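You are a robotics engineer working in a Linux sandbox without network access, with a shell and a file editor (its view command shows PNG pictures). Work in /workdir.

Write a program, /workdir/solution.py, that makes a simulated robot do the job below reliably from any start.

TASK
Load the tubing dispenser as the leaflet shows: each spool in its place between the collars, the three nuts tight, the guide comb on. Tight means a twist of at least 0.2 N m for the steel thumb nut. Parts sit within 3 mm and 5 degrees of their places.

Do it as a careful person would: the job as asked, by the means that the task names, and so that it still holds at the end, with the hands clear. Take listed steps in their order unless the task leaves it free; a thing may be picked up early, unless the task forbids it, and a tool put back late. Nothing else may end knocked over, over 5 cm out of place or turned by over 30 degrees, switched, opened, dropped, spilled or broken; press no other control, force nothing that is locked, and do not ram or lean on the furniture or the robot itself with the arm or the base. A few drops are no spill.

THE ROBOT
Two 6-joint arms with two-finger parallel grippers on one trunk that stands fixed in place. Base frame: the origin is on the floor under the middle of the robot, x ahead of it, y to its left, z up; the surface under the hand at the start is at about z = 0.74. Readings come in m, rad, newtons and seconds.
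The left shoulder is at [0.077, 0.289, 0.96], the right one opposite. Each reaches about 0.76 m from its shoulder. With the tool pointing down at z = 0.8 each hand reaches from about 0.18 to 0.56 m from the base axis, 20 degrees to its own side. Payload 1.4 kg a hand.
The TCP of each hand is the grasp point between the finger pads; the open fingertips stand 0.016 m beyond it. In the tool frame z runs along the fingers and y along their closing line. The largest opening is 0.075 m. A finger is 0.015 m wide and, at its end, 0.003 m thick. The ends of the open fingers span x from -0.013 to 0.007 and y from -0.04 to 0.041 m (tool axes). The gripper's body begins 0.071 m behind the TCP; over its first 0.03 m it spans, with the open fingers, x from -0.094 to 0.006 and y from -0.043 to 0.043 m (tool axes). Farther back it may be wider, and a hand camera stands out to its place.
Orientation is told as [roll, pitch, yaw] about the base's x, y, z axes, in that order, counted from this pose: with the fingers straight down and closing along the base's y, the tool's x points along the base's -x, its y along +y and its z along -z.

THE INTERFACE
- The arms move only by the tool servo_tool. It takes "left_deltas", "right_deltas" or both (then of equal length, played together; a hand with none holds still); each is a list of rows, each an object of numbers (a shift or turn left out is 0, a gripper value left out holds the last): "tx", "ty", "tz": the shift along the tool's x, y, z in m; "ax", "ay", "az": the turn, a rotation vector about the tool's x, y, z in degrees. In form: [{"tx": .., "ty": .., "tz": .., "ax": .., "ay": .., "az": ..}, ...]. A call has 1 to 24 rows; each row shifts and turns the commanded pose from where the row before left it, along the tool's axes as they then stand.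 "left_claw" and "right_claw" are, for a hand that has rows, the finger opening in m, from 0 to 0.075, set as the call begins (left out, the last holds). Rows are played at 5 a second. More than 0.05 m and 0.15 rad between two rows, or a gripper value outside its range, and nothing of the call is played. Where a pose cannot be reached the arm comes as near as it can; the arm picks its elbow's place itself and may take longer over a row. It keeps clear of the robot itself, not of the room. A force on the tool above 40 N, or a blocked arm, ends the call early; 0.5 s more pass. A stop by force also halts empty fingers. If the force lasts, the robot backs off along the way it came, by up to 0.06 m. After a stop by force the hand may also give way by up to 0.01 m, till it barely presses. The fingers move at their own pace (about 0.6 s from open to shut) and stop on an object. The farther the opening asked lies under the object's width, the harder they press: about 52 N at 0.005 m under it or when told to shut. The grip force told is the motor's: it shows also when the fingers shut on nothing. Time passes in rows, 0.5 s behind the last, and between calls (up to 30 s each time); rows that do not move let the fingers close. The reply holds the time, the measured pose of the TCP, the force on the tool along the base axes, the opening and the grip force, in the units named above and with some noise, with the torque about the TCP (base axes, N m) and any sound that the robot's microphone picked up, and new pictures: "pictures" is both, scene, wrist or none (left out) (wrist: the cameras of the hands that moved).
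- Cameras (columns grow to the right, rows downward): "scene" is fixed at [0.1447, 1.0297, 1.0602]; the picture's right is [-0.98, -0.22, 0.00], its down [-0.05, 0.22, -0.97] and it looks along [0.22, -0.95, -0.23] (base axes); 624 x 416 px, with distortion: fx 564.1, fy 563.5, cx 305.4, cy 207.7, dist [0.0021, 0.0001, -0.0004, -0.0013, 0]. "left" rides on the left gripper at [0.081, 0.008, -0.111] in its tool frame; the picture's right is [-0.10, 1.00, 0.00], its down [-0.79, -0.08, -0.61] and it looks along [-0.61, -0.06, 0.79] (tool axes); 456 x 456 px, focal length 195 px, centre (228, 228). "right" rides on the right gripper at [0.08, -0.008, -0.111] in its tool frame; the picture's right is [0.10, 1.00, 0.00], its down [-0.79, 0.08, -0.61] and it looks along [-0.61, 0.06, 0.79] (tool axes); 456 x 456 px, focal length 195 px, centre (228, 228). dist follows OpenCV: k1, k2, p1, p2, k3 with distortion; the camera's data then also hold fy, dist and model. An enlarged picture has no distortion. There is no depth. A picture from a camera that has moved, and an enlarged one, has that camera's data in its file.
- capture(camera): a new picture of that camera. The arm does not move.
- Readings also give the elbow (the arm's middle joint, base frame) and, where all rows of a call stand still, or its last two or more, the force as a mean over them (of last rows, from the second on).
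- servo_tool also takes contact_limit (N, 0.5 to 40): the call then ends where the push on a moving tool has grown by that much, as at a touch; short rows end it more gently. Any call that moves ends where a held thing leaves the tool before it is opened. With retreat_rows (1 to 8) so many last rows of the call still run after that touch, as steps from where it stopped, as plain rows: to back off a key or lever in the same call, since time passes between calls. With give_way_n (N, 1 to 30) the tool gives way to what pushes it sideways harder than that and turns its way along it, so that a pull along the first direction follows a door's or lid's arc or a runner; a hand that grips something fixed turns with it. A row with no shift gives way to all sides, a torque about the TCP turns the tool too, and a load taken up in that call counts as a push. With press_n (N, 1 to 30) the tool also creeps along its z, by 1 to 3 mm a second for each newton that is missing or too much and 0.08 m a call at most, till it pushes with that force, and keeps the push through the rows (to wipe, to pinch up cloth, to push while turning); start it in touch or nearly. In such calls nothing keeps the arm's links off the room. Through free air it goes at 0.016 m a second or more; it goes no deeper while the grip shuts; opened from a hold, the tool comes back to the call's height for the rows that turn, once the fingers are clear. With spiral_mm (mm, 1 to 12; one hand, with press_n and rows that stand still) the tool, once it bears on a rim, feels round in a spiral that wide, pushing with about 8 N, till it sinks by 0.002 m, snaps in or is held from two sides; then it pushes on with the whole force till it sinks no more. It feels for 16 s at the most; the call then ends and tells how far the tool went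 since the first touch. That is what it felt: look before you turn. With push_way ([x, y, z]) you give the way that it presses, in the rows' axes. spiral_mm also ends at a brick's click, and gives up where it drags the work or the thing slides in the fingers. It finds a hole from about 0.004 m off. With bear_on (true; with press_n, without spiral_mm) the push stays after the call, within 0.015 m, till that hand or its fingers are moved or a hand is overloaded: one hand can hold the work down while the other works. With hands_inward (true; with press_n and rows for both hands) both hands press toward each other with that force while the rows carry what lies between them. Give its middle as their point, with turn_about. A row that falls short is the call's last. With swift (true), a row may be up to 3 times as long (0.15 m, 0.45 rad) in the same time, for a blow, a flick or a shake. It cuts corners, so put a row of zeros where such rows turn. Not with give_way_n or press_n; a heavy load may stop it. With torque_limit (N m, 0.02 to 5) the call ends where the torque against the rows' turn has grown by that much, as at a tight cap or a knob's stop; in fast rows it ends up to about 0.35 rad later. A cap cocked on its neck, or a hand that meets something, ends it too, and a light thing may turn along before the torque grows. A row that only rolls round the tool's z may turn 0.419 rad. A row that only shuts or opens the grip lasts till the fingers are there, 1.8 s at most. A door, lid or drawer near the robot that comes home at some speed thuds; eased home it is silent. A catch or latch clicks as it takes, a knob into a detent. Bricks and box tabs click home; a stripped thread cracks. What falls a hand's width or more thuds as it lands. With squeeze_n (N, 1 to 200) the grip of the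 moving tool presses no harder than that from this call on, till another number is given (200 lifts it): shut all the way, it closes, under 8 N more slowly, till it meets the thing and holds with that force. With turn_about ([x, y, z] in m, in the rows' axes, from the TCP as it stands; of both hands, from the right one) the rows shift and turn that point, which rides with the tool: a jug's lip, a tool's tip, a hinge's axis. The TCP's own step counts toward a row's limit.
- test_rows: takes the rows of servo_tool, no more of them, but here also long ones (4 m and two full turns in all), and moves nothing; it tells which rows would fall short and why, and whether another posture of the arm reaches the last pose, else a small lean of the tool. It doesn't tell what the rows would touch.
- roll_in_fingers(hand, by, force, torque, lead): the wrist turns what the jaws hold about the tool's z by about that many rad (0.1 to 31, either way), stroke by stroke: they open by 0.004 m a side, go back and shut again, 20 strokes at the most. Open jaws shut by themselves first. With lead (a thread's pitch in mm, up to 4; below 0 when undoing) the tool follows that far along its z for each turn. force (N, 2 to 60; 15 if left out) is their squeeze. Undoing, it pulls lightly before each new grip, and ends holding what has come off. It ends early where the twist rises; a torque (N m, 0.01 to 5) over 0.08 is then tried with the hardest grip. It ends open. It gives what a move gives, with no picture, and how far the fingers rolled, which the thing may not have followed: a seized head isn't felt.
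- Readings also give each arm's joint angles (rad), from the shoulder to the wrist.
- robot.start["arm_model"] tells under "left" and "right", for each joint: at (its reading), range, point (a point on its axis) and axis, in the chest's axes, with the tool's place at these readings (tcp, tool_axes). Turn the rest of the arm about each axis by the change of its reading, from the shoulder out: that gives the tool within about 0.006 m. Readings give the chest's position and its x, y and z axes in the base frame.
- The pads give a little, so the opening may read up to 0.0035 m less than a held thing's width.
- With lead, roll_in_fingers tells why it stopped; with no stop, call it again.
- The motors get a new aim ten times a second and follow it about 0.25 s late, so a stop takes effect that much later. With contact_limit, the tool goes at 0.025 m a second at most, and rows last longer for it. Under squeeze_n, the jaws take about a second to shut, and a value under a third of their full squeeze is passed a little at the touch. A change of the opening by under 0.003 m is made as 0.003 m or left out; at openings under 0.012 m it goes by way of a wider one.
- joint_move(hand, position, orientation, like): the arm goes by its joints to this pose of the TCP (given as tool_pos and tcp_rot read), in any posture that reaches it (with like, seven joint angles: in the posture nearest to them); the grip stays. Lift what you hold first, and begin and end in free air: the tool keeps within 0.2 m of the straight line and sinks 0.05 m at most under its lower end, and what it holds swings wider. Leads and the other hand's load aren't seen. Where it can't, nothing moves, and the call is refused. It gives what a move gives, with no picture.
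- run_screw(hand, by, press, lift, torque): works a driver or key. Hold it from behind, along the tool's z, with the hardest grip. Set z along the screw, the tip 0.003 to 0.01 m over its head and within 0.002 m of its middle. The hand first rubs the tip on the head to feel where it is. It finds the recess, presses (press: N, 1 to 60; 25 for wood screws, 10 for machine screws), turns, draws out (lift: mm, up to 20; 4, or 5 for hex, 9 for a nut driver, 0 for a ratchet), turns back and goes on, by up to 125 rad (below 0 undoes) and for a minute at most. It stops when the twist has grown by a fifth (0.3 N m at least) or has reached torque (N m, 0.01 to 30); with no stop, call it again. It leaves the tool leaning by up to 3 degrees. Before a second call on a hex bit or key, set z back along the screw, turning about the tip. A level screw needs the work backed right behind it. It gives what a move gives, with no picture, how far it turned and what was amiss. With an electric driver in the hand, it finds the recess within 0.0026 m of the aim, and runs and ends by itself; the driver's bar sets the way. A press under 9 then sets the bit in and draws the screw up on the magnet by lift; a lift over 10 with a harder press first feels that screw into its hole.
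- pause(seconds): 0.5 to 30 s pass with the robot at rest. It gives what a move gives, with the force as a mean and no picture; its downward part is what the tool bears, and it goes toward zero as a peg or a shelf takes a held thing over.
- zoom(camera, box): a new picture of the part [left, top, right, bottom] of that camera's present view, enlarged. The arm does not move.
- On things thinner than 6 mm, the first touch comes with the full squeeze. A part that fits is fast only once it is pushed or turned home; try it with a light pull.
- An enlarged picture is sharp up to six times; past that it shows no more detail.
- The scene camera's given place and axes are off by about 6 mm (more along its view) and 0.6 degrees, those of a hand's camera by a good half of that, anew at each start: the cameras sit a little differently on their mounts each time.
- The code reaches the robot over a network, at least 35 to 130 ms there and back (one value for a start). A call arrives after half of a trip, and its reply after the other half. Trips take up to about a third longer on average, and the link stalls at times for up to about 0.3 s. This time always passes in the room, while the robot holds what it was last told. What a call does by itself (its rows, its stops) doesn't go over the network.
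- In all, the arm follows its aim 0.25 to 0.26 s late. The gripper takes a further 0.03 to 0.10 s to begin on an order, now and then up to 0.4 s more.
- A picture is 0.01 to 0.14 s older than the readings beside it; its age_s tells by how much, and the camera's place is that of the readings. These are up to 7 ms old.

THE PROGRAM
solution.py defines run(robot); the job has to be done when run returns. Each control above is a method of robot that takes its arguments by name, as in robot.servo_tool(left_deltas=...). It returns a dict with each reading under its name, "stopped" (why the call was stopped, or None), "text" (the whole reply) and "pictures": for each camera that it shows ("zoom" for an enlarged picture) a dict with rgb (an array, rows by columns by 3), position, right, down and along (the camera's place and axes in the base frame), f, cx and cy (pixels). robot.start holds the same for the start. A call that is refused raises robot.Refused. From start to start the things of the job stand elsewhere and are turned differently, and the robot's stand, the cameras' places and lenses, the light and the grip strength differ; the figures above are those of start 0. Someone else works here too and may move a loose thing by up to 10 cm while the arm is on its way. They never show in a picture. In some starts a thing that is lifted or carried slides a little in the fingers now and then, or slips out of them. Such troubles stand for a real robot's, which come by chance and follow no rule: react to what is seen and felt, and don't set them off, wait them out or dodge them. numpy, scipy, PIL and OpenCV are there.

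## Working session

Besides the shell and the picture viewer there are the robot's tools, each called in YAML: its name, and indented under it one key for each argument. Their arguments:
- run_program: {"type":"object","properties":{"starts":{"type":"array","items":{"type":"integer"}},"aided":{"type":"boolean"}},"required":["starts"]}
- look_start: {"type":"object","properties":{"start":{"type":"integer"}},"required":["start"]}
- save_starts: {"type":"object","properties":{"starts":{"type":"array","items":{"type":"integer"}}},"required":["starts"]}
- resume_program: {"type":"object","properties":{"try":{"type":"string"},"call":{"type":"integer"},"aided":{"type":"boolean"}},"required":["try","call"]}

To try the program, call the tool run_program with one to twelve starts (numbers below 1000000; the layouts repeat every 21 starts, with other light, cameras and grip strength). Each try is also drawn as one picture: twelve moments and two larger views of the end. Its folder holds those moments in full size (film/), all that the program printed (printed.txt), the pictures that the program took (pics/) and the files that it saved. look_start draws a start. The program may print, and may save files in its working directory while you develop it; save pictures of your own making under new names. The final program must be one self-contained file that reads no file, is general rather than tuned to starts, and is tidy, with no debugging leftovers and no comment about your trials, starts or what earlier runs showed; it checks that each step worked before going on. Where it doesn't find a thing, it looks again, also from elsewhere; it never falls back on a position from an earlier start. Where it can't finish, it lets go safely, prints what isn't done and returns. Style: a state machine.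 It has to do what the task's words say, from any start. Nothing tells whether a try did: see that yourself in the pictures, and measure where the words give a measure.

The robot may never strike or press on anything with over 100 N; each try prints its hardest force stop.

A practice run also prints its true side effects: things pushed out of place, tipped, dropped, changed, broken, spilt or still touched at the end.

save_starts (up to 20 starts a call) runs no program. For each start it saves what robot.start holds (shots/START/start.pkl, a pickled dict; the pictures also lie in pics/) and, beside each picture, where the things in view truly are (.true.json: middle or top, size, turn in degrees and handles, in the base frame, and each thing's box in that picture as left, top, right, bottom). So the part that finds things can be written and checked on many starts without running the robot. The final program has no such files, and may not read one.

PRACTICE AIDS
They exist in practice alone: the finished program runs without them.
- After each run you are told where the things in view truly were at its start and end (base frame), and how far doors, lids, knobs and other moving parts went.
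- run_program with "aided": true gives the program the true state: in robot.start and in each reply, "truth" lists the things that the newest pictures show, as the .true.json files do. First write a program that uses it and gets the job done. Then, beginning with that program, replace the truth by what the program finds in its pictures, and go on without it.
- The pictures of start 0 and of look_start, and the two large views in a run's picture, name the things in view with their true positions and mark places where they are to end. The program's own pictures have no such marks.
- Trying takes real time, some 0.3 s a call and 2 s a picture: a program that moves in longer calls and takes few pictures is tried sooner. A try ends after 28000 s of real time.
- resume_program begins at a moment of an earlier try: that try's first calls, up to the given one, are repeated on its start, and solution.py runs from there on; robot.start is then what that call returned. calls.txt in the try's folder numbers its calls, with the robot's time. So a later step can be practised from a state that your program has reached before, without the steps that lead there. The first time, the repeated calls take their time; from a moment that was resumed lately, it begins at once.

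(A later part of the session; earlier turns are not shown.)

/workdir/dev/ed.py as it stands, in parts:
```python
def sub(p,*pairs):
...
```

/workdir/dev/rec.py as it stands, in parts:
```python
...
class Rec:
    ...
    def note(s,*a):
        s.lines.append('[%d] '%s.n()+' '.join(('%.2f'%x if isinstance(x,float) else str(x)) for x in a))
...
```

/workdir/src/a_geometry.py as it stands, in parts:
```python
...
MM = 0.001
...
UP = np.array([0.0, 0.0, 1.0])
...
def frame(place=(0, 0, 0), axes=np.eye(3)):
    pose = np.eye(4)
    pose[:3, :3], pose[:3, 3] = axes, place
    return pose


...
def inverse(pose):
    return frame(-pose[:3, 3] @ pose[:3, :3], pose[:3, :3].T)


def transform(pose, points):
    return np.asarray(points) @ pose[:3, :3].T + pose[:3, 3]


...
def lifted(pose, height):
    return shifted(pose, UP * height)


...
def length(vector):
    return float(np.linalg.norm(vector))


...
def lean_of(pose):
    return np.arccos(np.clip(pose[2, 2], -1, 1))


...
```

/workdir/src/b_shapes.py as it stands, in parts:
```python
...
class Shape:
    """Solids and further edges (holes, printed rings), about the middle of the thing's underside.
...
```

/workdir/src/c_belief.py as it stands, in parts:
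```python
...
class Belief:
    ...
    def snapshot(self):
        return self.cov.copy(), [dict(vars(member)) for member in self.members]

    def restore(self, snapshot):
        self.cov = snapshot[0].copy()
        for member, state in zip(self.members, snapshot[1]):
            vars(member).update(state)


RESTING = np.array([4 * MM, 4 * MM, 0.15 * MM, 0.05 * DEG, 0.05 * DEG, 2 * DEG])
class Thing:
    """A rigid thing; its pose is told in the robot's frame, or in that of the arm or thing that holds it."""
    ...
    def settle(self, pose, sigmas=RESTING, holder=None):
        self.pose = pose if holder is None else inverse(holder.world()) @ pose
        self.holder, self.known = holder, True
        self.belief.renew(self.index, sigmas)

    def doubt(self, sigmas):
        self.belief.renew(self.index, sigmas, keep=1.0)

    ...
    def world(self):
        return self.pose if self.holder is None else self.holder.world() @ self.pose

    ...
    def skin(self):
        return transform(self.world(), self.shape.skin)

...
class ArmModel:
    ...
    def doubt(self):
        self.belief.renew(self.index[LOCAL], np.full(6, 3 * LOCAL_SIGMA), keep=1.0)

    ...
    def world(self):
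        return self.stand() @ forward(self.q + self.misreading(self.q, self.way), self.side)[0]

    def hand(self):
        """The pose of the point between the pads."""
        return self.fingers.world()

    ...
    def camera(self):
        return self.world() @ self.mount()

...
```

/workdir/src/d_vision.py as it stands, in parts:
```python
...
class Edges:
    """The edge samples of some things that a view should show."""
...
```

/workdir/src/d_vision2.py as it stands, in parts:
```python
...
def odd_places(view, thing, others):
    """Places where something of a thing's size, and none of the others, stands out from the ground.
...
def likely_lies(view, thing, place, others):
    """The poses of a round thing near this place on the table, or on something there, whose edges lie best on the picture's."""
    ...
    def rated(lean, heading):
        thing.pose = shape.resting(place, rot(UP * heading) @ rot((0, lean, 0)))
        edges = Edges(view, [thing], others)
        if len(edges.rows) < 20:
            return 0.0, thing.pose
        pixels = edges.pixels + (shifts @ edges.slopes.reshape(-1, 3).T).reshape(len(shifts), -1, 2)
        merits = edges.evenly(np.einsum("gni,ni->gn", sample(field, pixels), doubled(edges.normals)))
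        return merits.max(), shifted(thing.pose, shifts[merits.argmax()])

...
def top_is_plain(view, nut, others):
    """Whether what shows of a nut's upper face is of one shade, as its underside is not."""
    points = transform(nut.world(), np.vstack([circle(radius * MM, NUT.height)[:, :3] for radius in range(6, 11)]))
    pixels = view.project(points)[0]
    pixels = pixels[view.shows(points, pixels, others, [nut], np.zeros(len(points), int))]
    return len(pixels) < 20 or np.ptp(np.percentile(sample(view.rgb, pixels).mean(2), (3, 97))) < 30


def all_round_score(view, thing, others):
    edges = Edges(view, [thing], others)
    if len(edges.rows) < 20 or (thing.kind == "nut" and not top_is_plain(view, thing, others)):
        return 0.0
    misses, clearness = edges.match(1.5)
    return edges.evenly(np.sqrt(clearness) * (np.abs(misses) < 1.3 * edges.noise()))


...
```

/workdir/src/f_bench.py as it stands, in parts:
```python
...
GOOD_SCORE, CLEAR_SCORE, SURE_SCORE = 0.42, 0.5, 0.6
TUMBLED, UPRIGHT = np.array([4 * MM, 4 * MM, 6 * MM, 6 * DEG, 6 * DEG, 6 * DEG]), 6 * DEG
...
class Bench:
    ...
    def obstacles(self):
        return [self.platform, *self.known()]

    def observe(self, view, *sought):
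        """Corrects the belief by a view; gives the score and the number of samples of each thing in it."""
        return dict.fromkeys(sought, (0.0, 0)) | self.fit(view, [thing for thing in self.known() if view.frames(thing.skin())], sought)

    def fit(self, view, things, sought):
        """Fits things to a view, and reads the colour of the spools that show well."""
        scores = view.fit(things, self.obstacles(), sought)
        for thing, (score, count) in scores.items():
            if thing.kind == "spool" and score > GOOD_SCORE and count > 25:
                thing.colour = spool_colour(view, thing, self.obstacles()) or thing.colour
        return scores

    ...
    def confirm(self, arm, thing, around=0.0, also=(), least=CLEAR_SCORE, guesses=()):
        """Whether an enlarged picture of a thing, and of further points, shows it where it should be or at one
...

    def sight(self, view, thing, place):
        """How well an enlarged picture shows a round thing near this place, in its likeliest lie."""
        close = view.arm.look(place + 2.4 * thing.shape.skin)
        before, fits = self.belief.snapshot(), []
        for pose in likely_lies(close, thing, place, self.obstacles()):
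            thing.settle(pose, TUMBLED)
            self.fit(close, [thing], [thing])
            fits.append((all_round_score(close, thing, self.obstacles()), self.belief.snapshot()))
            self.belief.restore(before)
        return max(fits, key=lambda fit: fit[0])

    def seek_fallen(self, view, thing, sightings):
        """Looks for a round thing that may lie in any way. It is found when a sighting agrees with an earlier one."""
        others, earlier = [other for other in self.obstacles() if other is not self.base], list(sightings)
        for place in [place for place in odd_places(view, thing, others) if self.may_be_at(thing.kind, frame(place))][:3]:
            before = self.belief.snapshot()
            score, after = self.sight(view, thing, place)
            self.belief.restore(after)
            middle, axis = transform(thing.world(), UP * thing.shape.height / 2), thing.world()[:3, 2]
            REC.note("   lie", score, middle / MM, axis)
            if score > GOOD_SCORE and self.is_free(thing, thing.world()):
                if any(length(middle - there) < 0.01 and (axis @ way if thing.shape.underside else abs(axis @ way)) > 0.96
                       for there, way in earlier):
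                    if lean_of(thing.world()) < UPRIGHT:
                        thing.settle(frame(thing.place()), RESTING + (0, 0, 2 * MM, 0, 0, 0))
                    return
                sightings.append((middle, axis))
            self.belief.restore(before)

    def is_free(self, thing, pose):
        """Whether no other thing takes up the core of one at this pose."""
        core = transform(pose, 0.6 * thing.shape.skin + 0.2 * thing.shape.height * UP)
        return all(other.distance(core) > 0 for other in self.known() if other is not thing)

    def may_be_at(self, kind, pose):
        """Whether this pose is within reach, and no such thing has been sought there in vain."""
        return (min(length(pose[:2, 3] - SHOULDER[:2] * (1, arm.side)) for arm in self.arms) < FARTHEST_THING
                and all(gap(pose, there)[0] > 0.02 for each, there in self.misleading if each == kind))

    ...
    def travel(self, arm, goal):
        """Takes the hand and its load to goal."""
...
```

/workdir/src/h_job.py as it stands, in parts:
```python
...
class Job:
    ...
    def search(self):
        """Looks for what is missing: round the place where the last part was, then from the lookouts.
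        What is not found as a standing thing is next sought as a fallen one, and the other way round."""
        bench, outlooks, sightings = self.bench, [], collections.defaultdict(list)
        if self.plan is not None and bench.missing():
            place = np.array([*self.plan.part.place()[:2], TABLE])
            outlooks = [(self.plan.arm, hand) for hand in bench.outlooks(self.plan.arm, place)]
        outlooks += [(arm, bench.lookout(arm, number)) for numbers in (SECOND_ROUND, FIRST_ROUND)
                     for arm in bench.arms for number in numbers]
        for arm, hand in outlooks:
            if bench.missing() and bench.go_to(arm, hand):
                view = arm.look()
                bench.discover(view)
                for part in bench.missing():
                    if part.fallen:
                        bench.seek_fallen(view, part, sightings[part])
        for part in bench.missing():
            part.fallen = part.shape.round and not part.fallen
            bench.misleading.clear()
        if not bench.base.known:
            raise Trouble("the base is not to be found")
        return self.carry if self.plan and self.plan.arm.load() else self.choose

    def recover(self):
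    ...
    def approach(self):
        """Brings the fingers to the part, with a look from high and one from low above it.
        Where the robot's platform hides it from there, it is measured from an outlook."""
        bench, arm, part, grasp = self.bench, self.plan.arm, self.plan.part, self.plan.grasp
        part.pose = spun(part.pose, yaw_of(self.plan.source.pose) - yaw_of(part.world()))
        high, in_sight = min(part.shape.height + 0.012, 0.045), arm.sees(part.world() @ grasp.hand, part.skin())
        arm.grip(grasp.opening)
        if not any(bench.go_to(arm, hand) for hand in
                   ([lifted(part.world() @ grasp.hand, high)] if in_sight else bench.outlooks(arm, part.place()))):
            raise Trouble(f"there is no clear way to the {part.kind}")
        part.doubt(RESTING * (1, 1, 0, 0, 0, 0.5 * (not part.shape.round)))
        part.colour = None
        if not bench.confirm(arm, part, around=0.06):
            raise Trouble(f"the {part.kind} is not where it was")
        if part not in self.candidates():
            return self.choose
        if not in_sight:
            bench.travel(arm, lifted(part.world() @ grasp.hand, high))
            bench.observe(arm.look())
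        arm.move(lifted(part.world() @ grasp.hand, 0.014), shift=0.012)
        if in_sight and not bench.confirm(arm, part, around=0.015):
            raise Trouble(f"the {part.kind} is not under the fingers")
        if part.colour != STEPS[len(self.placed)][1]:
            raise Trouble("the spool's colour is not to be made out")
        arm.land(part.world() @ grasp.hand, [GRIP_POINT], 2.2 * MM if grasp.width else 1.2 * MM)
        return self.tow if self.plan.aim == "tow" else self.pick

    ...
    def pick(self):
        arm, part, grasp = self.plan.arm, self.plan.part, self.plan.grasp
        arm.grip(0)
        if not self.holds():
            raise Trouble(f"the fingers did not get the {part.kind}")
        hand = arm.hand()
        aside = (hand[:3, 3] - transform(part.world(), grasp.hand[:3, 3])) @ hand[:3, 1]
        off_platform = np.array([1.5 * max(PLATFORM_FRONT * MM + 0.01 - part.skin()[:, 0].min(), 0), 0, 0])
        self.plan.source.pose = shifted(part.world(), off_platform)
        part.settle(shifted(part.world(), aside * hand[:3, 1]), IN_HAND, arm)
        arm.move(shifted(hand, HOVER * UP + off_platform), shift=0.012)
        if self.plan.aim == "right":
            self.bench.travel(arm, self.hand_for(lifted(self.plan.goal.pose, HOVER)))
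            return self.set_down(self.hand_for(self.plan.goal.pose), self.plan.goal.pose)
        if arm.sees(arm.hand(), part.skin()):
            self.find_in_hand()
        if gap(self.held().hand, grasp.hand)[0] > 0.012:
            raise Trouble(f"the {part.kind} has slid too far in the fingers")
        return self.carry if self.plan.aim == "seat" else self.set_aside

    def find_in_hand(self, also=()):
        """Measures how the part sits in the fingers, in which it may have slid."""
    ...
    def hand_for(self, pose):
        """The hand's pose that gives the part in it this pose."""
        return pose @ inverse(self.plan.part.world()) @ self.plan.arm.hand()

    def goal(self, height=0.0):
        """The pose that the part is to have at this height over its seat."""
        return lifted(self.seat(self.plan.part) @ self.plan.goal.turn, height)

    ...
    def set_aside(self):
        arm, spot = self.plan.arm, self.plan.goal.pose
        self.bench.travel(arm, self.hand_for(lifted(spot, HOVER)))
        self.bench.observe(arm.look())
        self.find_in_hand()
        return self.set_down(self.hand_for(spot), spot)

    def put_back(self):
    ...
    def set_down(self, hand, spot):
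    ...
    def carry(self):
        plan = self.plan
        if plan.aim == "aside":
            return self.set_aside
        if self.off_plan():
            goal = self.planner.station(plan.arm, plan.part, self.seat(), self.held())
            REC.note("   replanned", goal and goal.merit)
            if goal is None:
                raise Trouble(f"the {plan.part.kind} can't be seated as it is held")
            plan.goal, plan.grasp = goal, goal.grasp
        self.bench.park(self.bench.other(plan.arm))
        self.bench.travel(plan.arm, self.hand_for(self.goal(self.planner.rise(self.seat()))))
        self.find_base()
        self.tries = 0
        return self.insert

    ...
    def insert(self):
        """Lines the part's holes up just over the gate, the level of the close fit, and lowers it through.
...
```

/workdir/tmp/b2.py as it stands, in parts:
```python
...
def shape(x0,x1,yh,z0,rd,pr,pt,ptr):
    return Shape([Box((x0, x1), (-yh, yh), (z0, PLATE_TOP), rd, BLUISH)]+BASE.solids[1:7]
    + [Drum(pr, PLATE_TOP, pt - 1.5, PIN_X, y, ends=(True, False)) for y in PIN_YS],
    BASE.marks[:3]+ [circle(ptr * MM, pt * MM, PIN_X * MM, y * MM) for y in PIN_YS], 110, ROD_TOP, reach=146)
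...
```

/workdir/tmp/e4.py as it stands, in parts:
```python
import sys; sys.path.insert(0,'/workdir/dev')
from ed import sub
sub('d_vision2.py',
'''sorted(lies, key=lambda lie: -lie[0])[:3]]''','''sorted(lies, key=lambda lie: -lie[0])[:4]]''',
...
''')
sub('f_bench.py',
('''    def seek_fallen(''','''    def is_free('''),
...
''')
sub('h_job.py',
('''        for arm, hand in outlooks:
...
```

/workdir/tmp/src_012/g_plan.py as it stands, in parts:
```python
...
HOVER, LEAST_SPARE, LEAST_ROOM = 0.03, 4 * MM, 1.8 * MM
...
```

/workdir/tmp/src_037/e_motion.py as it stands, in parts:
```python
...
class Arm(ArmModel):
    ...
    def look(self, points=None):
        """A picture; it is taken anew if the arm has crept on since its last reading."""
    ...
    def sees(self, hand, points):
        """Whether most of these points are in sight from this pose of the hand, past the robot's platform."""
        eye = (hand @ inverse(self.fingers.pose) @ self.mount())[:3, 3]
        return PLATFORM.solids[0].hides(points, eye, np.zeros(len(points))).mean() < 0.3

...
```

View /workdir/tmp/a.png

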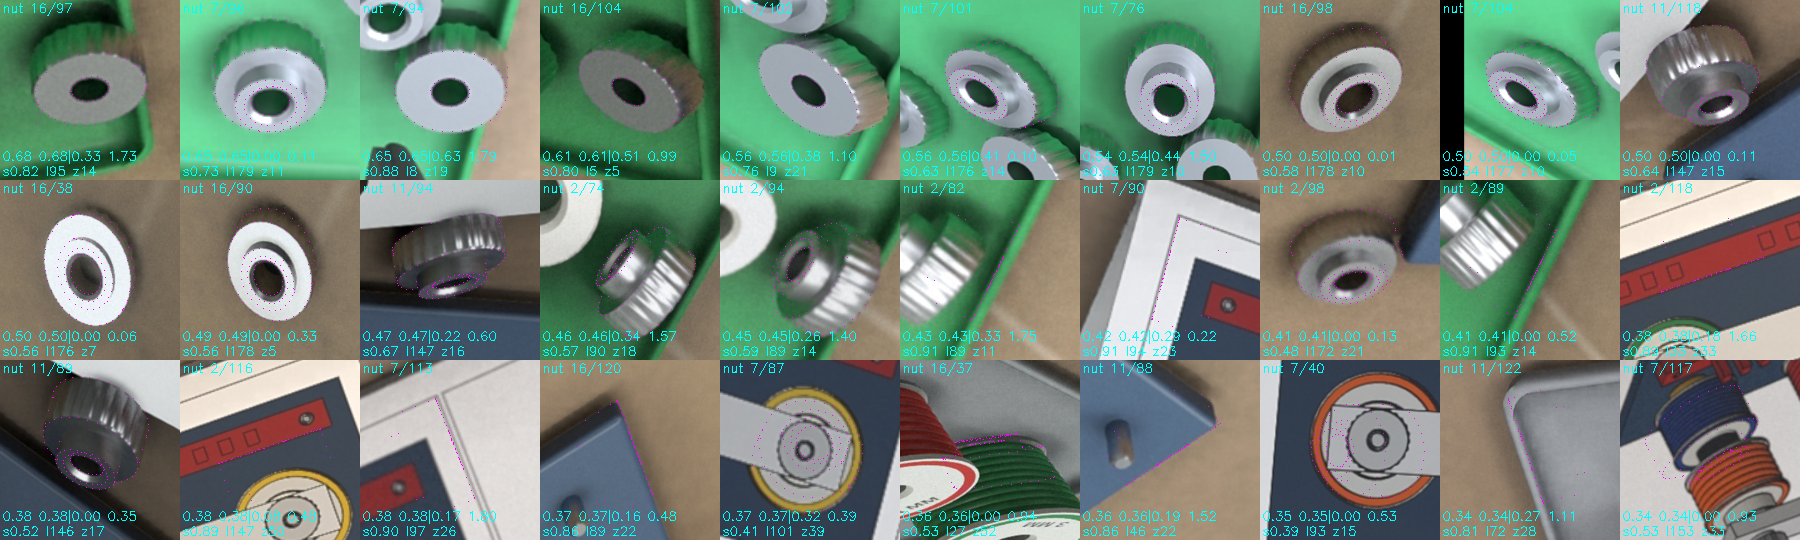

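```bash
cd /workdir && cat > tmp/e5.py <<'E'
import sys; sys.path.insert(0,'/workdir/dev')
from ed import sub
sub('f_bench.py',
('''    def sight(self''','''    def is_free('''),
'''    def sight(self, view, thing, place):
        """Gives a round thing its likeliest lie near this place, and tells how well an enlarged picture bears that out."""
        close = view.arm.look(place + 2.4 * thing.shape.skin)
        before, fits = self.belief.snapshot(), []
        for pose in likely_lies(close, thing, place, self.obstacles()):
            self.belief.restore(before)
            thing.settle(pose, TUMBLED)
            self.fit(close, [thing], [thing])
            fits.append((all_round_score(close, thing, self.obstacles()), self.belief.snapshot()))
        score, after = max(fits, key=lambda fit: fit[0])
        self.belief.restore(after)
        return score

    def seek_fallen(self, view, thing, sightings):
        """Looks for a round thing that may lie in any way. It is found when a sighting agrees with an earlier one."""
        others, earlier = [other for other in self.obstacles() if other is not self.base], list(sightings)
        for place in [place for place in odd_places(view, thing, others) if self.may_be_at(thing.kind, frame(place))][:3]:
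            before = self.belief.snapshot()
            score = self.sight(view, thing, place)
            middle, axis = transform(thing.world(), UP * thing.shape.height / 2), thing.world()[:3, 2]
            REC.note("   lie", score, middle / MM, axis * 100)
            if score > GOOD_SCORE and self.is_free(thing, thing.world()):
                if any(length(middle - there) < 0.015 and (axis @ way if thing.shape.underside else abs(axis @ way)) > 0.96
                       for there, way in earlier):
                    if lean_of(thing.world()) < UPRIGHT:
                        thing.settle(frame(thing.place()), RESTING + (0, 0, 3 * MM, 0, 0, 0))
                    thing.doubt(TUMBLED / 2 * (lean_of(thing.world()) > 0))
                    return
                sightings.append((middle, axis))
            self.belief.restore(before)

''')
sub('d_vision2.py',
'''    edges = Edges(view, [thing], others)
    if len(edges.rows) < 20 or (thing.kind == "nut" and not top_is_plain(view, thing, others)):
''','''    """How well the picture shows a round thing's edges on all sides; edge-on, its circles tell nothing."""
    edges, eye = Edges(view, [thing], others), transform(inverse(thing.world()), view.arm.camera()[:3, 3])
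    if len(edges.rows) < 20 or abs(eye[2]) < 0.15 * length(eye) or (thing.kind == "nut" and not top_is_plain(view, thing, others)):
''')
sub('h_job.py',
'''        if self.plan.aim == "right":
            self.bench.travel(arm, self.hand_for(lifted(self.plan.goal.pose, HOVER)))
            return self.set_down(self.hand_for(self.plan.goal.pose), self.plan.goal.pose)
        if arm.sees(arm.hand(), part.skin()):
''','''        if self.plan.aim != "right" and arm.sees(arm.hand(), part.skin()):
''',
'''        return self.carry if self.plan.aim == "seat" else self.set_aside
''','''        return self.carry
''',
'''        if plan.aim == "aside":
''','''        if plan.aim != "seat":
''',
'''        self.bench.observe(arm.look())
        self.find_in_hand()
        return self.set_down''','''        self.bench.observe(arm.look())
        if self.plan.aim != "right":
            self.find_in_hand()
        return self.set_down''',
'''        if not bench.confirm(arm, part, around=0.06):''','''        least = GOOD_SCORE if self.plan.aim == "right" else CLEAR_SCORE
        if not bench.confirm(arm, part, around=0.06, least=least):''',
'''bench.confirm(arm, part, around=0.015):''','''bench.confirm(arm, part, around=0.015, least=least):''')
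E
python3 tmp/e5.py; cat > dev/x2.py <<'E'
Thing.fallen=False; Shape.underside=[]
STOP=lambda job: len(job.placed)>=19 or (job.state.__name__=='choose' and job.plan and job.plan.part.fallen and job.plan.part in job.placed)
E
echo 'Thing.fallen=False; Shape.underside=[]' >> dev/lib.py; dev/build.sh dev/rec.py dev/r.py dev/x2.py
```

```text
2197 solution.py
```

resume_program:
  try: "037_start100"
  call: 447
  aided: true

```text
start 100: the program ran to its end; ended at 2231 s after 1107 calls; force stops 0; side effects: td nut1 on the floor; picture: runs/040_start100/film.png
truly, at the start (base frame, m): brass foot collar middle [0.437, -0.273, 0.75], turned -64.0 degrees; brass foot collar middle [0.464, -0.329, 0.75], turned -64.0 degrees; brass foot collar middle [0.491, -0.384, 0.75], turned -64.0 degrees; black tubing spool middle [0.577, 0.39, 0.762], turned -13.0 degrees; red tubing spool middle [0.5, 0.292, 0.762], turned -173.0 degrees; blue tubing spool middle [0.664, 0.4, 0.762], turned 27.0 degrees; black spacer middle [0.492, -0.246, 0.753], turned -64.0 degrees; black spacer middle [0.52, -0.301, 0.753], turned -64.0 degrees; black spacer middle [0.547, -0.357, 0.753], turned -64.0 degrees; yellow tubing spool middle [0.675, 0.313, 0.762], turned -93.0 degrees; green tubing spool middle [0.49, 0.38, 0.762], turned -53.0 degrees; orange tubing spool middle [0.587, 0.303, 0.762], turned -133.0 degrees; white brake collar middle [0.548, -0.219, 0.75], turned -64.0 degrees; white brake collar middle [0.575, -0.274, 0.75], turned -64.0 degrees; white brake collar middle [0.602, -0.33, 0.75], turned -64.0 degrees; top bar middle [0.47, 0.024, 0.746], turned -96.0 degrees
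truly, at the end (base frame, m): brass foot collar middle [0.589, 0.108, 0.758], turned -43.0 degrees; brass foot collar middle [0.589, 0.02, 0.758], turned -36.0 degrees; brass foot collar middle [0.59, -0.067, 0.758], turned -29.0 degrees; black tubing spool middle [0.588, 0.108, 0.782], turned -43.0 degrees; red tubing spool middle [0.589, 0.02, 0.782], turned 161.0 degrees; blue tubing spool middle [0.589, -0.067, 0.782], turned 3.0 degrees; black spacer middle [0.588, 0.108, 0.809], turned -31.0 degrees; black spacer middle [0.59, -0.067, 0.809], turned -43.0 degrees; black spacer middle [0.589, 0.02, 0.809], turned -28.0 degrees; yellow tubing spool middle [0.588, 0.108, 0.836], turned -114.0 degrees; green tubing spool middle [0.589, 0.021, 0.836], turned -91.0 degrees; orange tubing spool middle [0.589, -0.068, 0.836], turned -169.0 degrees; white brake collar middle [0.588, 0.108, 0.86], turned -29.0 degrees; white brake collar middle [0.589, 0.021, 0.86], turned -35.0 degrees; white brake collar middle [0.589, -0.068, 0.86], turned -44.0 degrees; top bar middle [0.589, 0.021, 0.873], turned -90.0 degrees
Step 19: no nut is to be found.
Step 19: no nut is to be found.
Step 19: no nut is to be found.
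Step 19: no nut is to be found.
Step 19: no nut is to be found.
Step 19: no nut is to be found.
Step 19: no nut is to be found.
Step 19: no nut is to be found.
Step 19: no nut is to be found.
Step 19: no nut is to be found.
Step 19: no nut is to be found.
Step 19: no nut is to be found.
Step 19: no nut is to be found.
Not done. Not in place: nut, comb. Nuts not tight: 3.
placed 18 tight 0 calls 1554 real 2403 s
```

```bash
cd /workdir && cut -c1-170 runs/040_start100/notes.txt | grep -v -E "   way|   fit" | head -90
```

```text
[447] == recover 16
[448] == search 16
[451]    lie 0.00 [503.5 130.  776. ] [16.  18.9 96.9]
[452]    lie 0.37 [513.7 223.7 754.2] [99.8 -6.   1.3]
[453]    lie 0.00 [779.8 237.9 760.6] [ 25.1 -96.2 -10.5]
[456]    lie 0.03 [305.4 -23.2 752.7] [ 5.4 46.6 88.3]
[457]    lie 0.03 [335.5  79.2 762.4] [23.9 -0.  97.1]
[458]    lie 0.04 [525.3 137.8 747.5] [  -0.     0.1 -100. ]
[461]    lie 0.00 [443.2 225.8 787.1] [-97.1  23.9  -0.8]
[462]    lie 0.46 [513.2 223.  755. ] [99.8 -5.5  2.4]
[463]    lie 0.00 [713.2 271.7 750.3] [-9.1 78.8 60.9]
[467]    lie 0.12 [286.7 152.4 771.5] [  -0.1    0.1 -100. ]
[468]    lie 0.05 [ 569.5 -124.1  762.4] [-21.7  10.5  97.1]
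[469]    lie 0.14 [ 527.1 -100.   750.4] [14.8 18.9 97.1]
[472]    lie 0.00 [502.7 184.  779.1] [ 98.3 -17.4   6.4]
[473]    lie 0.00 [525.7 128.1 753. ] [-99.3 -11.6  -0. ]
[474]    lie 0.00 [564.5  59.5 778.2] [16.3 57.8 79.9]
[477]    lie 0.05 [ 569.8 -144.9  762.4] [ 14.9 -19.2  97. ]
[478]    lie 0.11 [ 523.5 -115.4  764.8] [ 28.2 -38.8 -87.7]
[479]    lie 0.25 [ 571.8 -107.9  786.6] [-36.4  16.7  91.6]
[483]    lie 0.11 [451.  240.  752.7] [ 41.   21.8 -88.6]
[484]    lie 0.44 [508.4 222.5 761.3] [99.8 -4.3  4.4]
[484] == choose 16
[484] == choose_righting 16
[502] == approach 16 nut left tilt 89 merit 1.17 right [33.7  0.3] lean 39 -0.03
[505]    confirm nut [53.4 50.4]
[507]    confirm nut [53.6 54.7]
[508]    land [2.5 0.6] high [-4.5]
[510]    land [-0.7 -0.4] high [0.7]
[510] == pick 16
[512] == carry 16
[512] == set_aside 16
[517] SOUND heard: thud, thud
[517] == search 16
[520]    lie 0.09 [308.2 -81.7 750.4] [-21.7 -10.7  97. ]
[521]    lie 0.06 [204.  -80.2 754.7] [ 70.6 -23.   66.9]
[522]    lie 0.01 [ 269.  -227.4  778.7] [ 0.  74.3 66.9]
[525]    lie 0.06 [229.3 -58.4 762.4] [24.2  0.  97. ]
[526]    lie 0.00 [224.7  17.8 776.3] [-47.3  88.1  -0.1]
[527]    lie 0.08 [261.3  50.7 754.7] [-60.1  43.7  66.9]
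[530]    lie 0.08 [288.5 -94.  771.5] [ -0.  -0. 100.]
[531]    lie 0.00 [312.   -6.1 754.7] [-23.  -70.7  66.9]
[532]    lie 0.06 [320.7  63.6 754.7] [ 70.7 -23.1  66.9]
[536]    lie 0.08 [291.3 161.8 759.5] [  -0.1    0.2 -100. ]
[537]    lie 0.05 [ 319.4 -115.4  766.7] [-60.1 -43.7  66.9]
[538]    lie 0.00 [ 316.  -249.1  759.5] [ -0.    0.1 100. ]
[541]    lie 0.06 [495.3 235.4 752.7] [-35.1  31.1 -88.3]
[542]    lie 0.09 [528.1 114.4 764.7] [ 46.9   0.  -88.3]
[543]    lie 0.00 [559.9 -21.3 778.4] [30.1 62.8 71.8]
[546]    lie 0.04 [ 568.4 -144.9  762.4] [ 15.1 -18.9  97. ]
[547]    lie 0.07 [ 516.7 -125.   776.7] [ 27.2 -38.8 -88.1]
[548]    lie 0.26 [ 571.7 -108.   785.7] [-37.9  16.6  91. ]
[552]    lie 0.06 [ 272.8 -104.2  778.7] [43.7 60.1 66.9]
[553]    lie 0.10 [446.3 241.5 764.7] [ 41.5  21.9 -88.3]
[554]    lie 0.00 [190.9  66.6 777.4] [ 89.1 -45.3  -1.4]
[557]    lie 0.17 [743.9 236.2 776.7] [-45.5  11.2  88.3]
[558]    lie 0.00 [553.4 -88.5 776.2] [ 25.5 -50.1  82.7]
[559]    lie 0.00 [573.  -36.2 766. ] [  0.5 -48.6  87.4]
[562]    lie 0.14 [741.7 247.4 776.7] [-35.7  31.4  88. ]
[563]    lie 0.06 [526.1 144.2 752.7] [ 26.5 -38.8 -88.3]
[564]    lie 0.00 [763.9 293.1 770.5] [ 0.8 33.6 94.2]
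[568]    lie 0.05 [311.2  -4.5 776.7] [-16.7  43.9  88.3]
[569]    lie 0.00 [303.2  97.2 777.7] [ 1.3 74.8 66.4]
[570]    lie 0.07 [460.3 242.5 750.4] [-21.7 -10.6  97. ]
[573]    lie 0.17 [460.5 242.6 746.5] [10.9 77.7 62. ]
[574]    lie 0.14 [324.2  66.9 762.4] [ -5.4 -23.6 -97. ]
[575]    lie 0.03 [321.7 107.3 778.7] [74.4 -0.1 66.8]
[578]    lie 0.23 [571.6  -4.  777.1] [-14.3 -28.  -94.9]
[579]    lie 0.08 [ 560.6 -149.8  776.7] [  5.4 -46.6  88.3]
[580]    lie 0.10 [ 526.1 -103.5  752.7] [ 27.   38.6 -88.2]
[583]    lie 0.03 [323.6 -78.5 750.4] [-21.8  10.6  97. ]
[584]    lie 0.14 [561.8 -19.8 778.3] [-11.4 -44.9 -88.6]
[585]    lie 0.05 [ 555.6 -146.2  752.7] [41.5 21.7 88.4]
[588]    lie 0.13 [263.8  18.  762.4] [ -5.3 -23.6 -97. ]
[589]    lie 0.00 [312.4  -2.1 766.3] [ 0.2 72.2 69.2]
[590]    lie 0.04 [ 318.2 -221.1  764.7] [-45.6  11.3 -88.3]
[593]    lie 0.04 [303.5 -75.4 766.7] [-23.   70.7  66.9]
[594]    lie 0.09 [316.7 -52.  752.7] [ 26.6 -38.7 -88.3]
[595]    lie 0.04 [319.  202.1 764.7] [46.9 -0.  88.3]
[598]    lie 0.04 [ 324.7 -256.1  750.4] [ -5.4 -23.6  97. ]
[599]    lie 0.12 [503.3 136.  776.7] [47.   0.4 88.3]
[600]    lie 0.08 [ 554.9 -121.   752.7] [-35.1  31.1  88.3]
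[603]    lie 0.10 [452.6 255.  764.7] [ 26.7  38.6 -88.3]
[604]    lie 0.12 [526.4 142.1 752.7] [ 26.6 -38.7 -88.3]
[605]    lie 0.00 [573.9  52.3 765.2] [ 19.3 -58.9  78.5]
[608]    lie 0.00 [460.3 253.6 754.7] [-22.9 -70.6  67. ]
[609]    lie 0.05 [325.1 415.7 778.7] [-70.7 -22.9  66.9]
[610]    lie 0.07 [520.4 146.4 776.7] [ 47.    0.1 -88.3]
[613]    lie 0.00 [258.6  46.6 777.5] [96.6 25.9 -0.2]
[614]    lie 0.00 [314.4  10.8 754.7] [  0.  -74.4  66.8]
```

```bash
cd /workdir; ls; ls src dev tmp | head -120; wc -l src/*.py; cat dev/build.sh
```

```text
__pycache__
dev
pics
runs
shots
solution.py
src
start0
tmp
dev:
ba0.py
base0.py
base1.py
build.sh
dims.py
disc.py
ed.py
err0.py
err1.py
fing.py
fit0.py
jl.py
kin.py
lay.py
lib.py
meas.py
mont.py
n.sh
ov.py
r.py
reach.py
rec.py
replay.py
res.py
sh.sh
t1.py
t2.py
t3.py
t4.py
util.py
x.py
x2.py
x_close.py
x_dither.py
x_drop.py
x_jm.py
x_probe.py
x_survey.py
zv.py

src:
a_geometry.py
b_shapes.py
c_belief.py
d_vision.py
d_vision2.py
e_motion.py
f_bench.py
g_plan.py
h_job.py

tmp:
006_start0_fit.pkl
006_start16_fit.pkl
a.png
b.png
b1.py
b2.py
b3.py
b4.py
bases.pkl
c1.py
c2.py
c3.py
col1.pkl
col2.pkl
d31.py
d7.py
d8.py
drift.py
e1.py
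e2.py
e3.py
e4.py
e5.py
f_006_start0_00.png
f_006_start0_01.png
f_006_start0_02.png
f_006_start0_03.png
f_006_start0_04.png
f_006_start0_05.png
f_006_start0_06.png
f_006_start0_07.png
f_006_start0_08.png
f_006_start0_09.png
f_006_start0_10.png
f_006_start0_11.png
f_006_start0_12.png
f_006_start0_13.png
f_006_start0_14.png
f_006_start0_15.png
f_006_start0_16.png
f_006_start0_17.png
f_006_start0_18.png
f_006_start0_19.png
f_006_start0_20.png
f_006_start0_21.png
f_006_start0_22.png
f_006_start0_23.png
f_006_start0_24.png
f_006_start0_25.png
f_006_start0_26.png
f_006_start0_27.png
f_006_start0_28.png
f_006_start0_29.png
f_006_start0_30.png
f_006_start0_31.png
f_006_start0_32.png
f_006_start0_33.png
f_006_start0_34.png
f_006_start0_35.png
f_006_start0_36.png
f_006_start0_37.png
f_006_start0_38.png
f_006_start0_39.png
f_006_start0_40.png
f_006_start0_41.png
f_006_start0_42.png
f_006_start0_43.png
   180 src/a_geometry.py
   194 src/b_shapes.py
   159 src/c_belief.py
   213 src/d_vision.py
   206 src/d_vision2.py
   192 src/e_motion.py
   249 src/f_bench.py
   247 src/g_plan.py
   479 src/h_job.py
  2119 total
#!/bin/bash
# build.sh [extra files appended after src]
cd /workdir; cat src/*.py "$@" > solution.py; python3 -m py_compile solution.py && wc -l solution.py
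```

```bash
cd /workdir; cat src/g_plan.py
```

```text
# ---------------------------------------------------------------- choosing arm and grasp

HOVER, LEAST_SPARE, LEAST_ROOM = 0.03, 4 * MM, 1.8 * MM
FAIR_MERIT, RELAY_COST = 0.35, 0.5
SWEEP_STEP, WIDEST_SWEEP = 10 * DEG, 120 * DEG
RIGHTING_TILTS = np.arange(-30, 51, 10) * DEG
FINGER_CORNER = np.array([5.9, 0, 15.9]) * MM


class Grasp:
    """A hand's pose in the frame of a part, the part's width between the pads, and a rating."""

    def __init__(self, hand, width, merit=0.0):
        self.hand, self.width, self.merit = hand, width, merit
        self.opening = min(width + 0.02, 0.075) if width else 0.0


def pinch(width, floor, tilt, yaw=0.0, along=0.0):
    """The grasp whose lowest corner is floor mm over the part's underside; the angles are in degrees."""
    axes, sin = hand_axes(yaw * DEG, tilt * DEG), np.sin(tilt * DEG)
    point = np.array([0, along, floor + 4 * np.cos(tilt * DEG) + max(5 * sin, -9 * sin)]) * MM
    return Grasp(frame(point - axes @ GRIP_POINT, axes), width * MM, -0.006 * abs(tilt - 25) - 0.004 * abs(along))


GRASPS = {"bar": [pinch(26, 3.5, tilt, 90, along) for tilt in range(0, 60, 8) for along in (0, -30, 30, -58, -85)],
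          "comb": [pinch(32, 16, tilt) for tilt in range(-30, 60, 5)] + [pinch(16, 3.5, tilt, 90) for tilt in range(0, 40, 8)],
          "nut": [pinch(25, 5, tilt) for tilt in range(0, 62, 5)]}
GRASPS |= {kind: [pinch(SHAPES[kind].width / MM, floor, tilt) for tilt in range(-15, 62, 5)]
           for kind, floor in (("brass collar", 4), ("spacer", 6), ("white collar", 4), ("spool", 8))}


def spun(pose, angle):
    return pose @ standing(0, 0, 0, angle)


def towed(pose, hole, shift):
    """The pose of the bar after the hole at this distance from its middle has been drawn by a small shift."""
    front, back = transform(pose, [(0, hole, 0), (0, -0.8 * hole, 0)])
    return shifted(turned(pose, UP * np.cross(front - back, shift)[2] / (1.8 * hole) ** 2, front), shift)


class Station:
    """A way for an arm to hold a part at a place: how the part is turned there, how far short of the place
    the hand must stop, and how far it can turn a nut in one stroke."""

    def __init__(self, merit, arm, grasp, place, pose, short=0.0, sweep=0.0):
        self.merit, self.arm, self.grasp, self.short, self.sweep = merit, arm, grasp, short, sweep
        self.place, self.pose, self.turn = place, pose, inverse(place) @ pose


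class Plan:
    """An arm takes a part from one station to another. Its aim is to seat the part, to set it aside or to tow it."""

    def __init__(self, part, source, goal, aim="seat"):
        self.part, self.source, self.goal, self.aim = part, source, goal, aim
        self.arm, self.grasp, self.released = source.arm, source.grasp, False
        self.merit = min(source.merit, goal.merit) + 0.2 * max(source.merit, goal.merit)


def best(options):
    return max(filter(None, options), key=lambda option: option.merit, default=None)


def ranked(options):
    return sorted(options, key=lambda option: -option.merit)


class Planner:
    def __init__(self, bench):
        self.bench, self.failed = bench, []

    def entry(self, pose):
        """How far above this pose a part meets the tips of the rods or pins; 0 away from them."""
        x, y, z = transform(inverse(self.bench.base.world()), pose[:3, 3]) / MM
        if abs(x) < 10 and min(abs(y - rod) for rod in RODS) < 10:
            return (ROD_TOP - z) * MM
        return (PIN_TOP - z) * MM if abs(x - PIN_X) < 5 and abs(y) < 5 else 0.0

    def rise(self, pose):
        """How far a part must be lifted from this pose to be free."""
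        return max(self.entry(pose) + 0.014, 0.02) if self.entry(pose) else HOVER

    def shortfall(self, arm, part, pose, grasp):
        """How far above this pose the hand must stop to stay clear; None if the part can't be let go there."""
        hand, lowest = pose @ grasp.hand, None
        for height in np.linspace(self.rise(pose), 0, int(self.rise(pose) / 0.01) + 2):
            if self.bench.clearance(arm, lifted(hand, height), grasp.opening, ignored=[part]) < LEAST_ROOM:
                break
            lowest = height
        return lowest if lowest is not None and lowest <= max(self.entry(pose) - 0.04, 0) else None

    def ease(self, arm, pose, grasp, spare=LEAST_SPARE):
        """A rating of the arm's posture over and at this pose of a part, or None if that is out of reach."""
        hands = pose @ grasp.hand, lifted(pose @ grasp.hand, self.rise(pose))
        (q, low), (_, high) = map(arm.solve, hands)
        if min(low, high) < spare or (arm.side * pose[1, 3] < -0.1 and self.bench.elbow_room(arm, hands[1]) < 0.025):
            return None
        failures = sum(plan.arm is arm and gap(plan.grasp.hand, grasp.hand)[1] < 12 * DEG for plan in self.failed)
        return (min(low, high, 0.03) / 0.03 - 0.2 * abs(q[5]) - 0.2 * abs(q[4] - np.pi / 2)
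                + grasp.merit - 0.25 * failures - 0.15 * (not arm.sees(hands[0], pose[None, :3, 3])))

    def station(self, arm, part, pose, grasp):
        """The best way to hold a part that stands like this with this grasp, or None."""
        if part.kind == "nut" and self.entry(pose):
            return self.sweep(arm, part, pose, grasp)
        facing = arm.bearing(pose[:3, 3]) - yaw_of(pose)
        alike = [spun(pose, turn) for turn in (facing + np.arange(-50, 51, 10) * DEG if part.shape.round else (0, np.pi))]
        if part.kind == "bar" and self.entry(pose):
            alike = [each @ frame(axes=rot((0, roll * DEG, 0))) for each in alike for roll in range(-12, 13, 3)]
        rated = [(merit - 8 * lean_of(each), each) for each in alike
                 for merit in [self.ease(arm, each, grasp)] if merit is not None]
        for merit, each in sorted(rated, key=lambda pair: -pair[0]):
            short = self.shortfall(arm, part, each, grasp)
            if short is not None:
                short = self.entry(pose) - 0.01 if lean_of(each) > 7 * DEG else short
                squeeze = max(0.012 - self.bench.platform.distance(transform(each @ grasp.hand, BODY_SKIN)), 0)
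                return Station(merit - 4 * short - 30 * squeeze, arm, grasp, pose, each, short)
        return None

    def sweep(self, arm, part, place, grasp):
        """The station from which the hand can turn a nut farthest clockwise in one stroke, or None.
        The wider the stroke, the more reach it must leave to spare."""
        pose = spun(place, arm.bearing(place[:3, 3]) - yaw_of(place))

        def works(angle):
            return (self.ease(arm, spun(pose, angle), grasp, max(abs(angle) / SWEEP_STEP * 3 * MM, LEAST_SPARE)) is not None
                    and self.bench.clearance(arm, spun(pose, angle) @ grasp.hand, grasp.opening, ignored=[part]) > LEAST_ROOM)

        ends = [0.0, 0.0]
        for end, step in enumerate((SWEEP_STEP, -SWEEP_STEP)):
            while abs(ends[end]) < WIDEST_SWEEP / 2 - DEG and works(ends[end] + step):
                ends[end] += step
        sweep = ends[0] - ends[1]
        if sweep < 25 * DEG or not works(0):
            return None
        merit = sweep / WIDEST_SWEEP + 0.3 * min(self.ease(arm, spun(pose, angle), grasp) for angle in (0, *ends))
        return Station(merit, arm, grasp, place, spun(pose, ends[0]), sweep=sweep)

    def stations(self, part, pose, like=None):
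        """All ways to hold a part at this pose, or those with the arm and grasp of one of the stations like."""
        holds = ([(arm, grasp) for arm in self.bench.arms for grasp in GRASPS[part.kind]] if like is None
                 else [(station.arm, station.grasp) for station in like])
        return [station for arm, grasp in holds for station in [self.station(arm, part, pose, grasp)] if station]

    def has_way(self, plan):
        """Whether the part can be carried from the one station to the other."""
        start, goal = (lifted(station.pose @ plan.grasp.hand, self.rise(station.pose)) for station in (plan.source, plan.goal))
        return self.bench.way(plan.arm, start, goal, plan.grasp.width, plan.part, plan.grasp.hand) is not None

    def direct(self, parts, goals):
        """The best plan that takes one of the parts to one of the stations goals in one grasp, or None."""
        plans = [Plan(part, source, goal) for part in parts for goal in goals
                 for source in self.stations(part, part.world(), [goal])]
        return next(filter(self.has_way, ranked(plans)[:12]), None)

    def spots(self, part):
        """Poses on the bare table at which a part can be set down, those near the robot's middle first."""
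        outline = np.vstack([part.shape.skin, circle(part.shape.width / 2 + 0.016, 0)[:, :3]])
        places = [(x, y) for x in np.arange(0.24, 0.6, 0.02) for y in np.arange(-0.3, 0.41, 0.02)]
        poses = [standing(x, y, TABLE, yaw) for x, y in sorted(places, key=lambda at: np.hypot(at[0] - 0.34, at[1] / 2))
                 for yaw in ([0] if part.shape.round else np.arange(-90, 90, 10) * DEG)]
        return [pose for pose in poses for points in [transform(pose, outline)] if self.bench.is_bare(points)
                and points[:, 0].min() > PLATFORM_FRONT * MM + 0.012 and self.bench.room(points, [part]) > 0.008]

    def relay(self, part, goals):
        """A plan that sets a part down where another grasp can take it on to one of the stations goals, or None."""
        sources = self.stations(part, part.world())
        onwards, spots = {}, self.spots(part) if sources else []
        for spot in spots[::len(spots) // 150 + 1]:
            onward = best(Plan(part, source, goal) for goal in goals for source in self.stations(part, spot, [goal]))
            plan = onward and best(Plan(part, source, goal, "aside")
                                   for source in sources for goal in self.stations(part, spot, [source]))
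            if plan:
                plan.merit = min(plan.merit, onward.merit) + 0.2 * max(plan.merit, onward.merit) - RELAY_COST
                onwards[plan] = onward
            if len(onwards) > 16:
                break
        return next((plan for plan in ranked(onwards) if self.has_way(plan) and self.has_way(onwards[plan])), None)

    def as_it_lies(self, arm, part, pose, grasp):
        """The station that holds a part at just this pose with this grasp, or None."""
        merit = self.ease(arm, pose, grasp)
        return Station(merit, arm, grasp, pose, pose) if merit is not None and self.shortfall(arm, part, pose, grasp) == 0 else None

    def holds_on_fallen(self, part):
        """The stations that take a round part by its body, however it lies, with the pads about along its axis."""
        pose, body, width = part.world(), part.shape.solids[0], GRASPS[part.kind][0].width
        middle, axis = transform(pose, UP * (body.low + body.high) / 2), pose[:3, 2]
        lowest = middle[2] - (2 + 4 * length(axis[:2])) * MM
        yaws = np.arctan2(axis[1], axis[0]) + np.arange(0, 360, 15) * DEG
        for arm, yaw, tilt in itertools.product(self.bench.arms, yaws, RIGHTING_TILTS):
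            axes = hand_axes(yaw, tilt)
            hand, askew = frame(middle - axes @ GRIP_POINT, axes), abs(axes[:, 1] @ axis)
            hand = lifted(hand, max(lowest - transform(hand, finger_skin(width))[:, 2].min(), 0))
            if askew < 0.3:
                yield self.as_it_lies(arm, part, pose, Grasp(inverse(pose) @ hand, width, -4 * askew))

    def righting(self, part):
        """A plan that sets a fallen part down on the table as nearly upright as one grasp can turn it, or None."""
        turns = []
        for source, tilt in itertools.product(filter(None, self.holds_on_fallen(part)), RIGHTING_TILTS):
            axes = hand_axes(0, tilt) @ source.grasp.hand[:3, :3].T
            lean = lean_of(axes) if part.shape.underside else np.arccos(min(abs(axes[2, 2]), 1))
            turns.append((source.merit - 3 * lean - 0.3 * abs(tilt - 15 * DEG), source, axes))
        for (_, source, axes), spot in itertools.product(sorted(turns, key=lambda turn: -turn[0])[:20], self.spots(part)[:120:4]):
            arm, place = source.arm, spot[:3, 3] + 4 * MM * UP
            goal = self.as_it_lies(arm, part, part.shape.resting(place, rot(UP * arm.bearing(place)) @ axes), source.grasp)
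            if goal and self.has_way(plan := Plan(part, source, goal, "right")):
                return plan
        return None

    def hook(self, bar, hole, shift):
        """The best station for a shut hand to set its corner in this hole of the bar and draw it by shift, or None."""
        pose, hooks = bar.world(), []
        for arm, turn, tilt in itertools.product(self.bench.arms, range(-45, 46, 15), range(25, 50, 6)):
            axes = hand_axes(arm.bearing(transform(pose, (0, hole, 0))) + turn * DEG - yaw_of(pose), tilt * DEG)
            grasp = Grasp(frame((0, hole, BAR.height + 2 * MM) - axes @ FINGER_CORNER, axes), 0.0)
            merit = self.ease(arm, pose, grasp)
            if merit is not None:
                hooks.append(Station(merit, arm, grasp, pose, pose))
        for hook in ranked(hooks):
            hands = [shifted(pose @ hook.grasp.hand, part * shift + height * UP)
                     for part in np.linspace(0, 1, 5) for height in (-4 * MM, HOVER)]
            if all(hook.arm.solve(hand)[1] > LEAST_SPARE
                   and self.bench.clearance(hook.arm, hand, 0.0, ignored=[bar]) > 4 * MM for hand in hands):
                return hook
        return None

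    def tow(self, bar):
        """A plan that draws the bar along the table to where a hand can take it, or None."""
        tows = []
        for hole, heading in itertools.product((RODS[0] * MM, RODS[-1] * MM), np.arange(105, 256, 15) * DEG):
            pose, step = bar.world(), 0.015 * arm_plane(heading)[0]
            for steps in range(1, 10):
                pose = towed(pose, hole, step)
                skin = transform(pose, BAR.skin)
                if not self.bench.is_bare(skin) or self.bench.room(skin, [bar]) < 8 * MM:
                    break
                onward = best(self.stations(bar, pose))
                tows.append(((onward.merit if onward else -2 - 5 * pose[0, 3]) - 0.03 * steps, hole, steps * step, pose))
        for merit, hole, shift, pose in sorted(tows, key=lambda each: -each[0]):
            hook = self.hook(bar, hole, shift) if length(shift) > 0.02 else None
            if hook:
                return Plan(bar, hook, Station(merit, hook.arm, hook.grasp, pose, pose), "tow")
        return None
```

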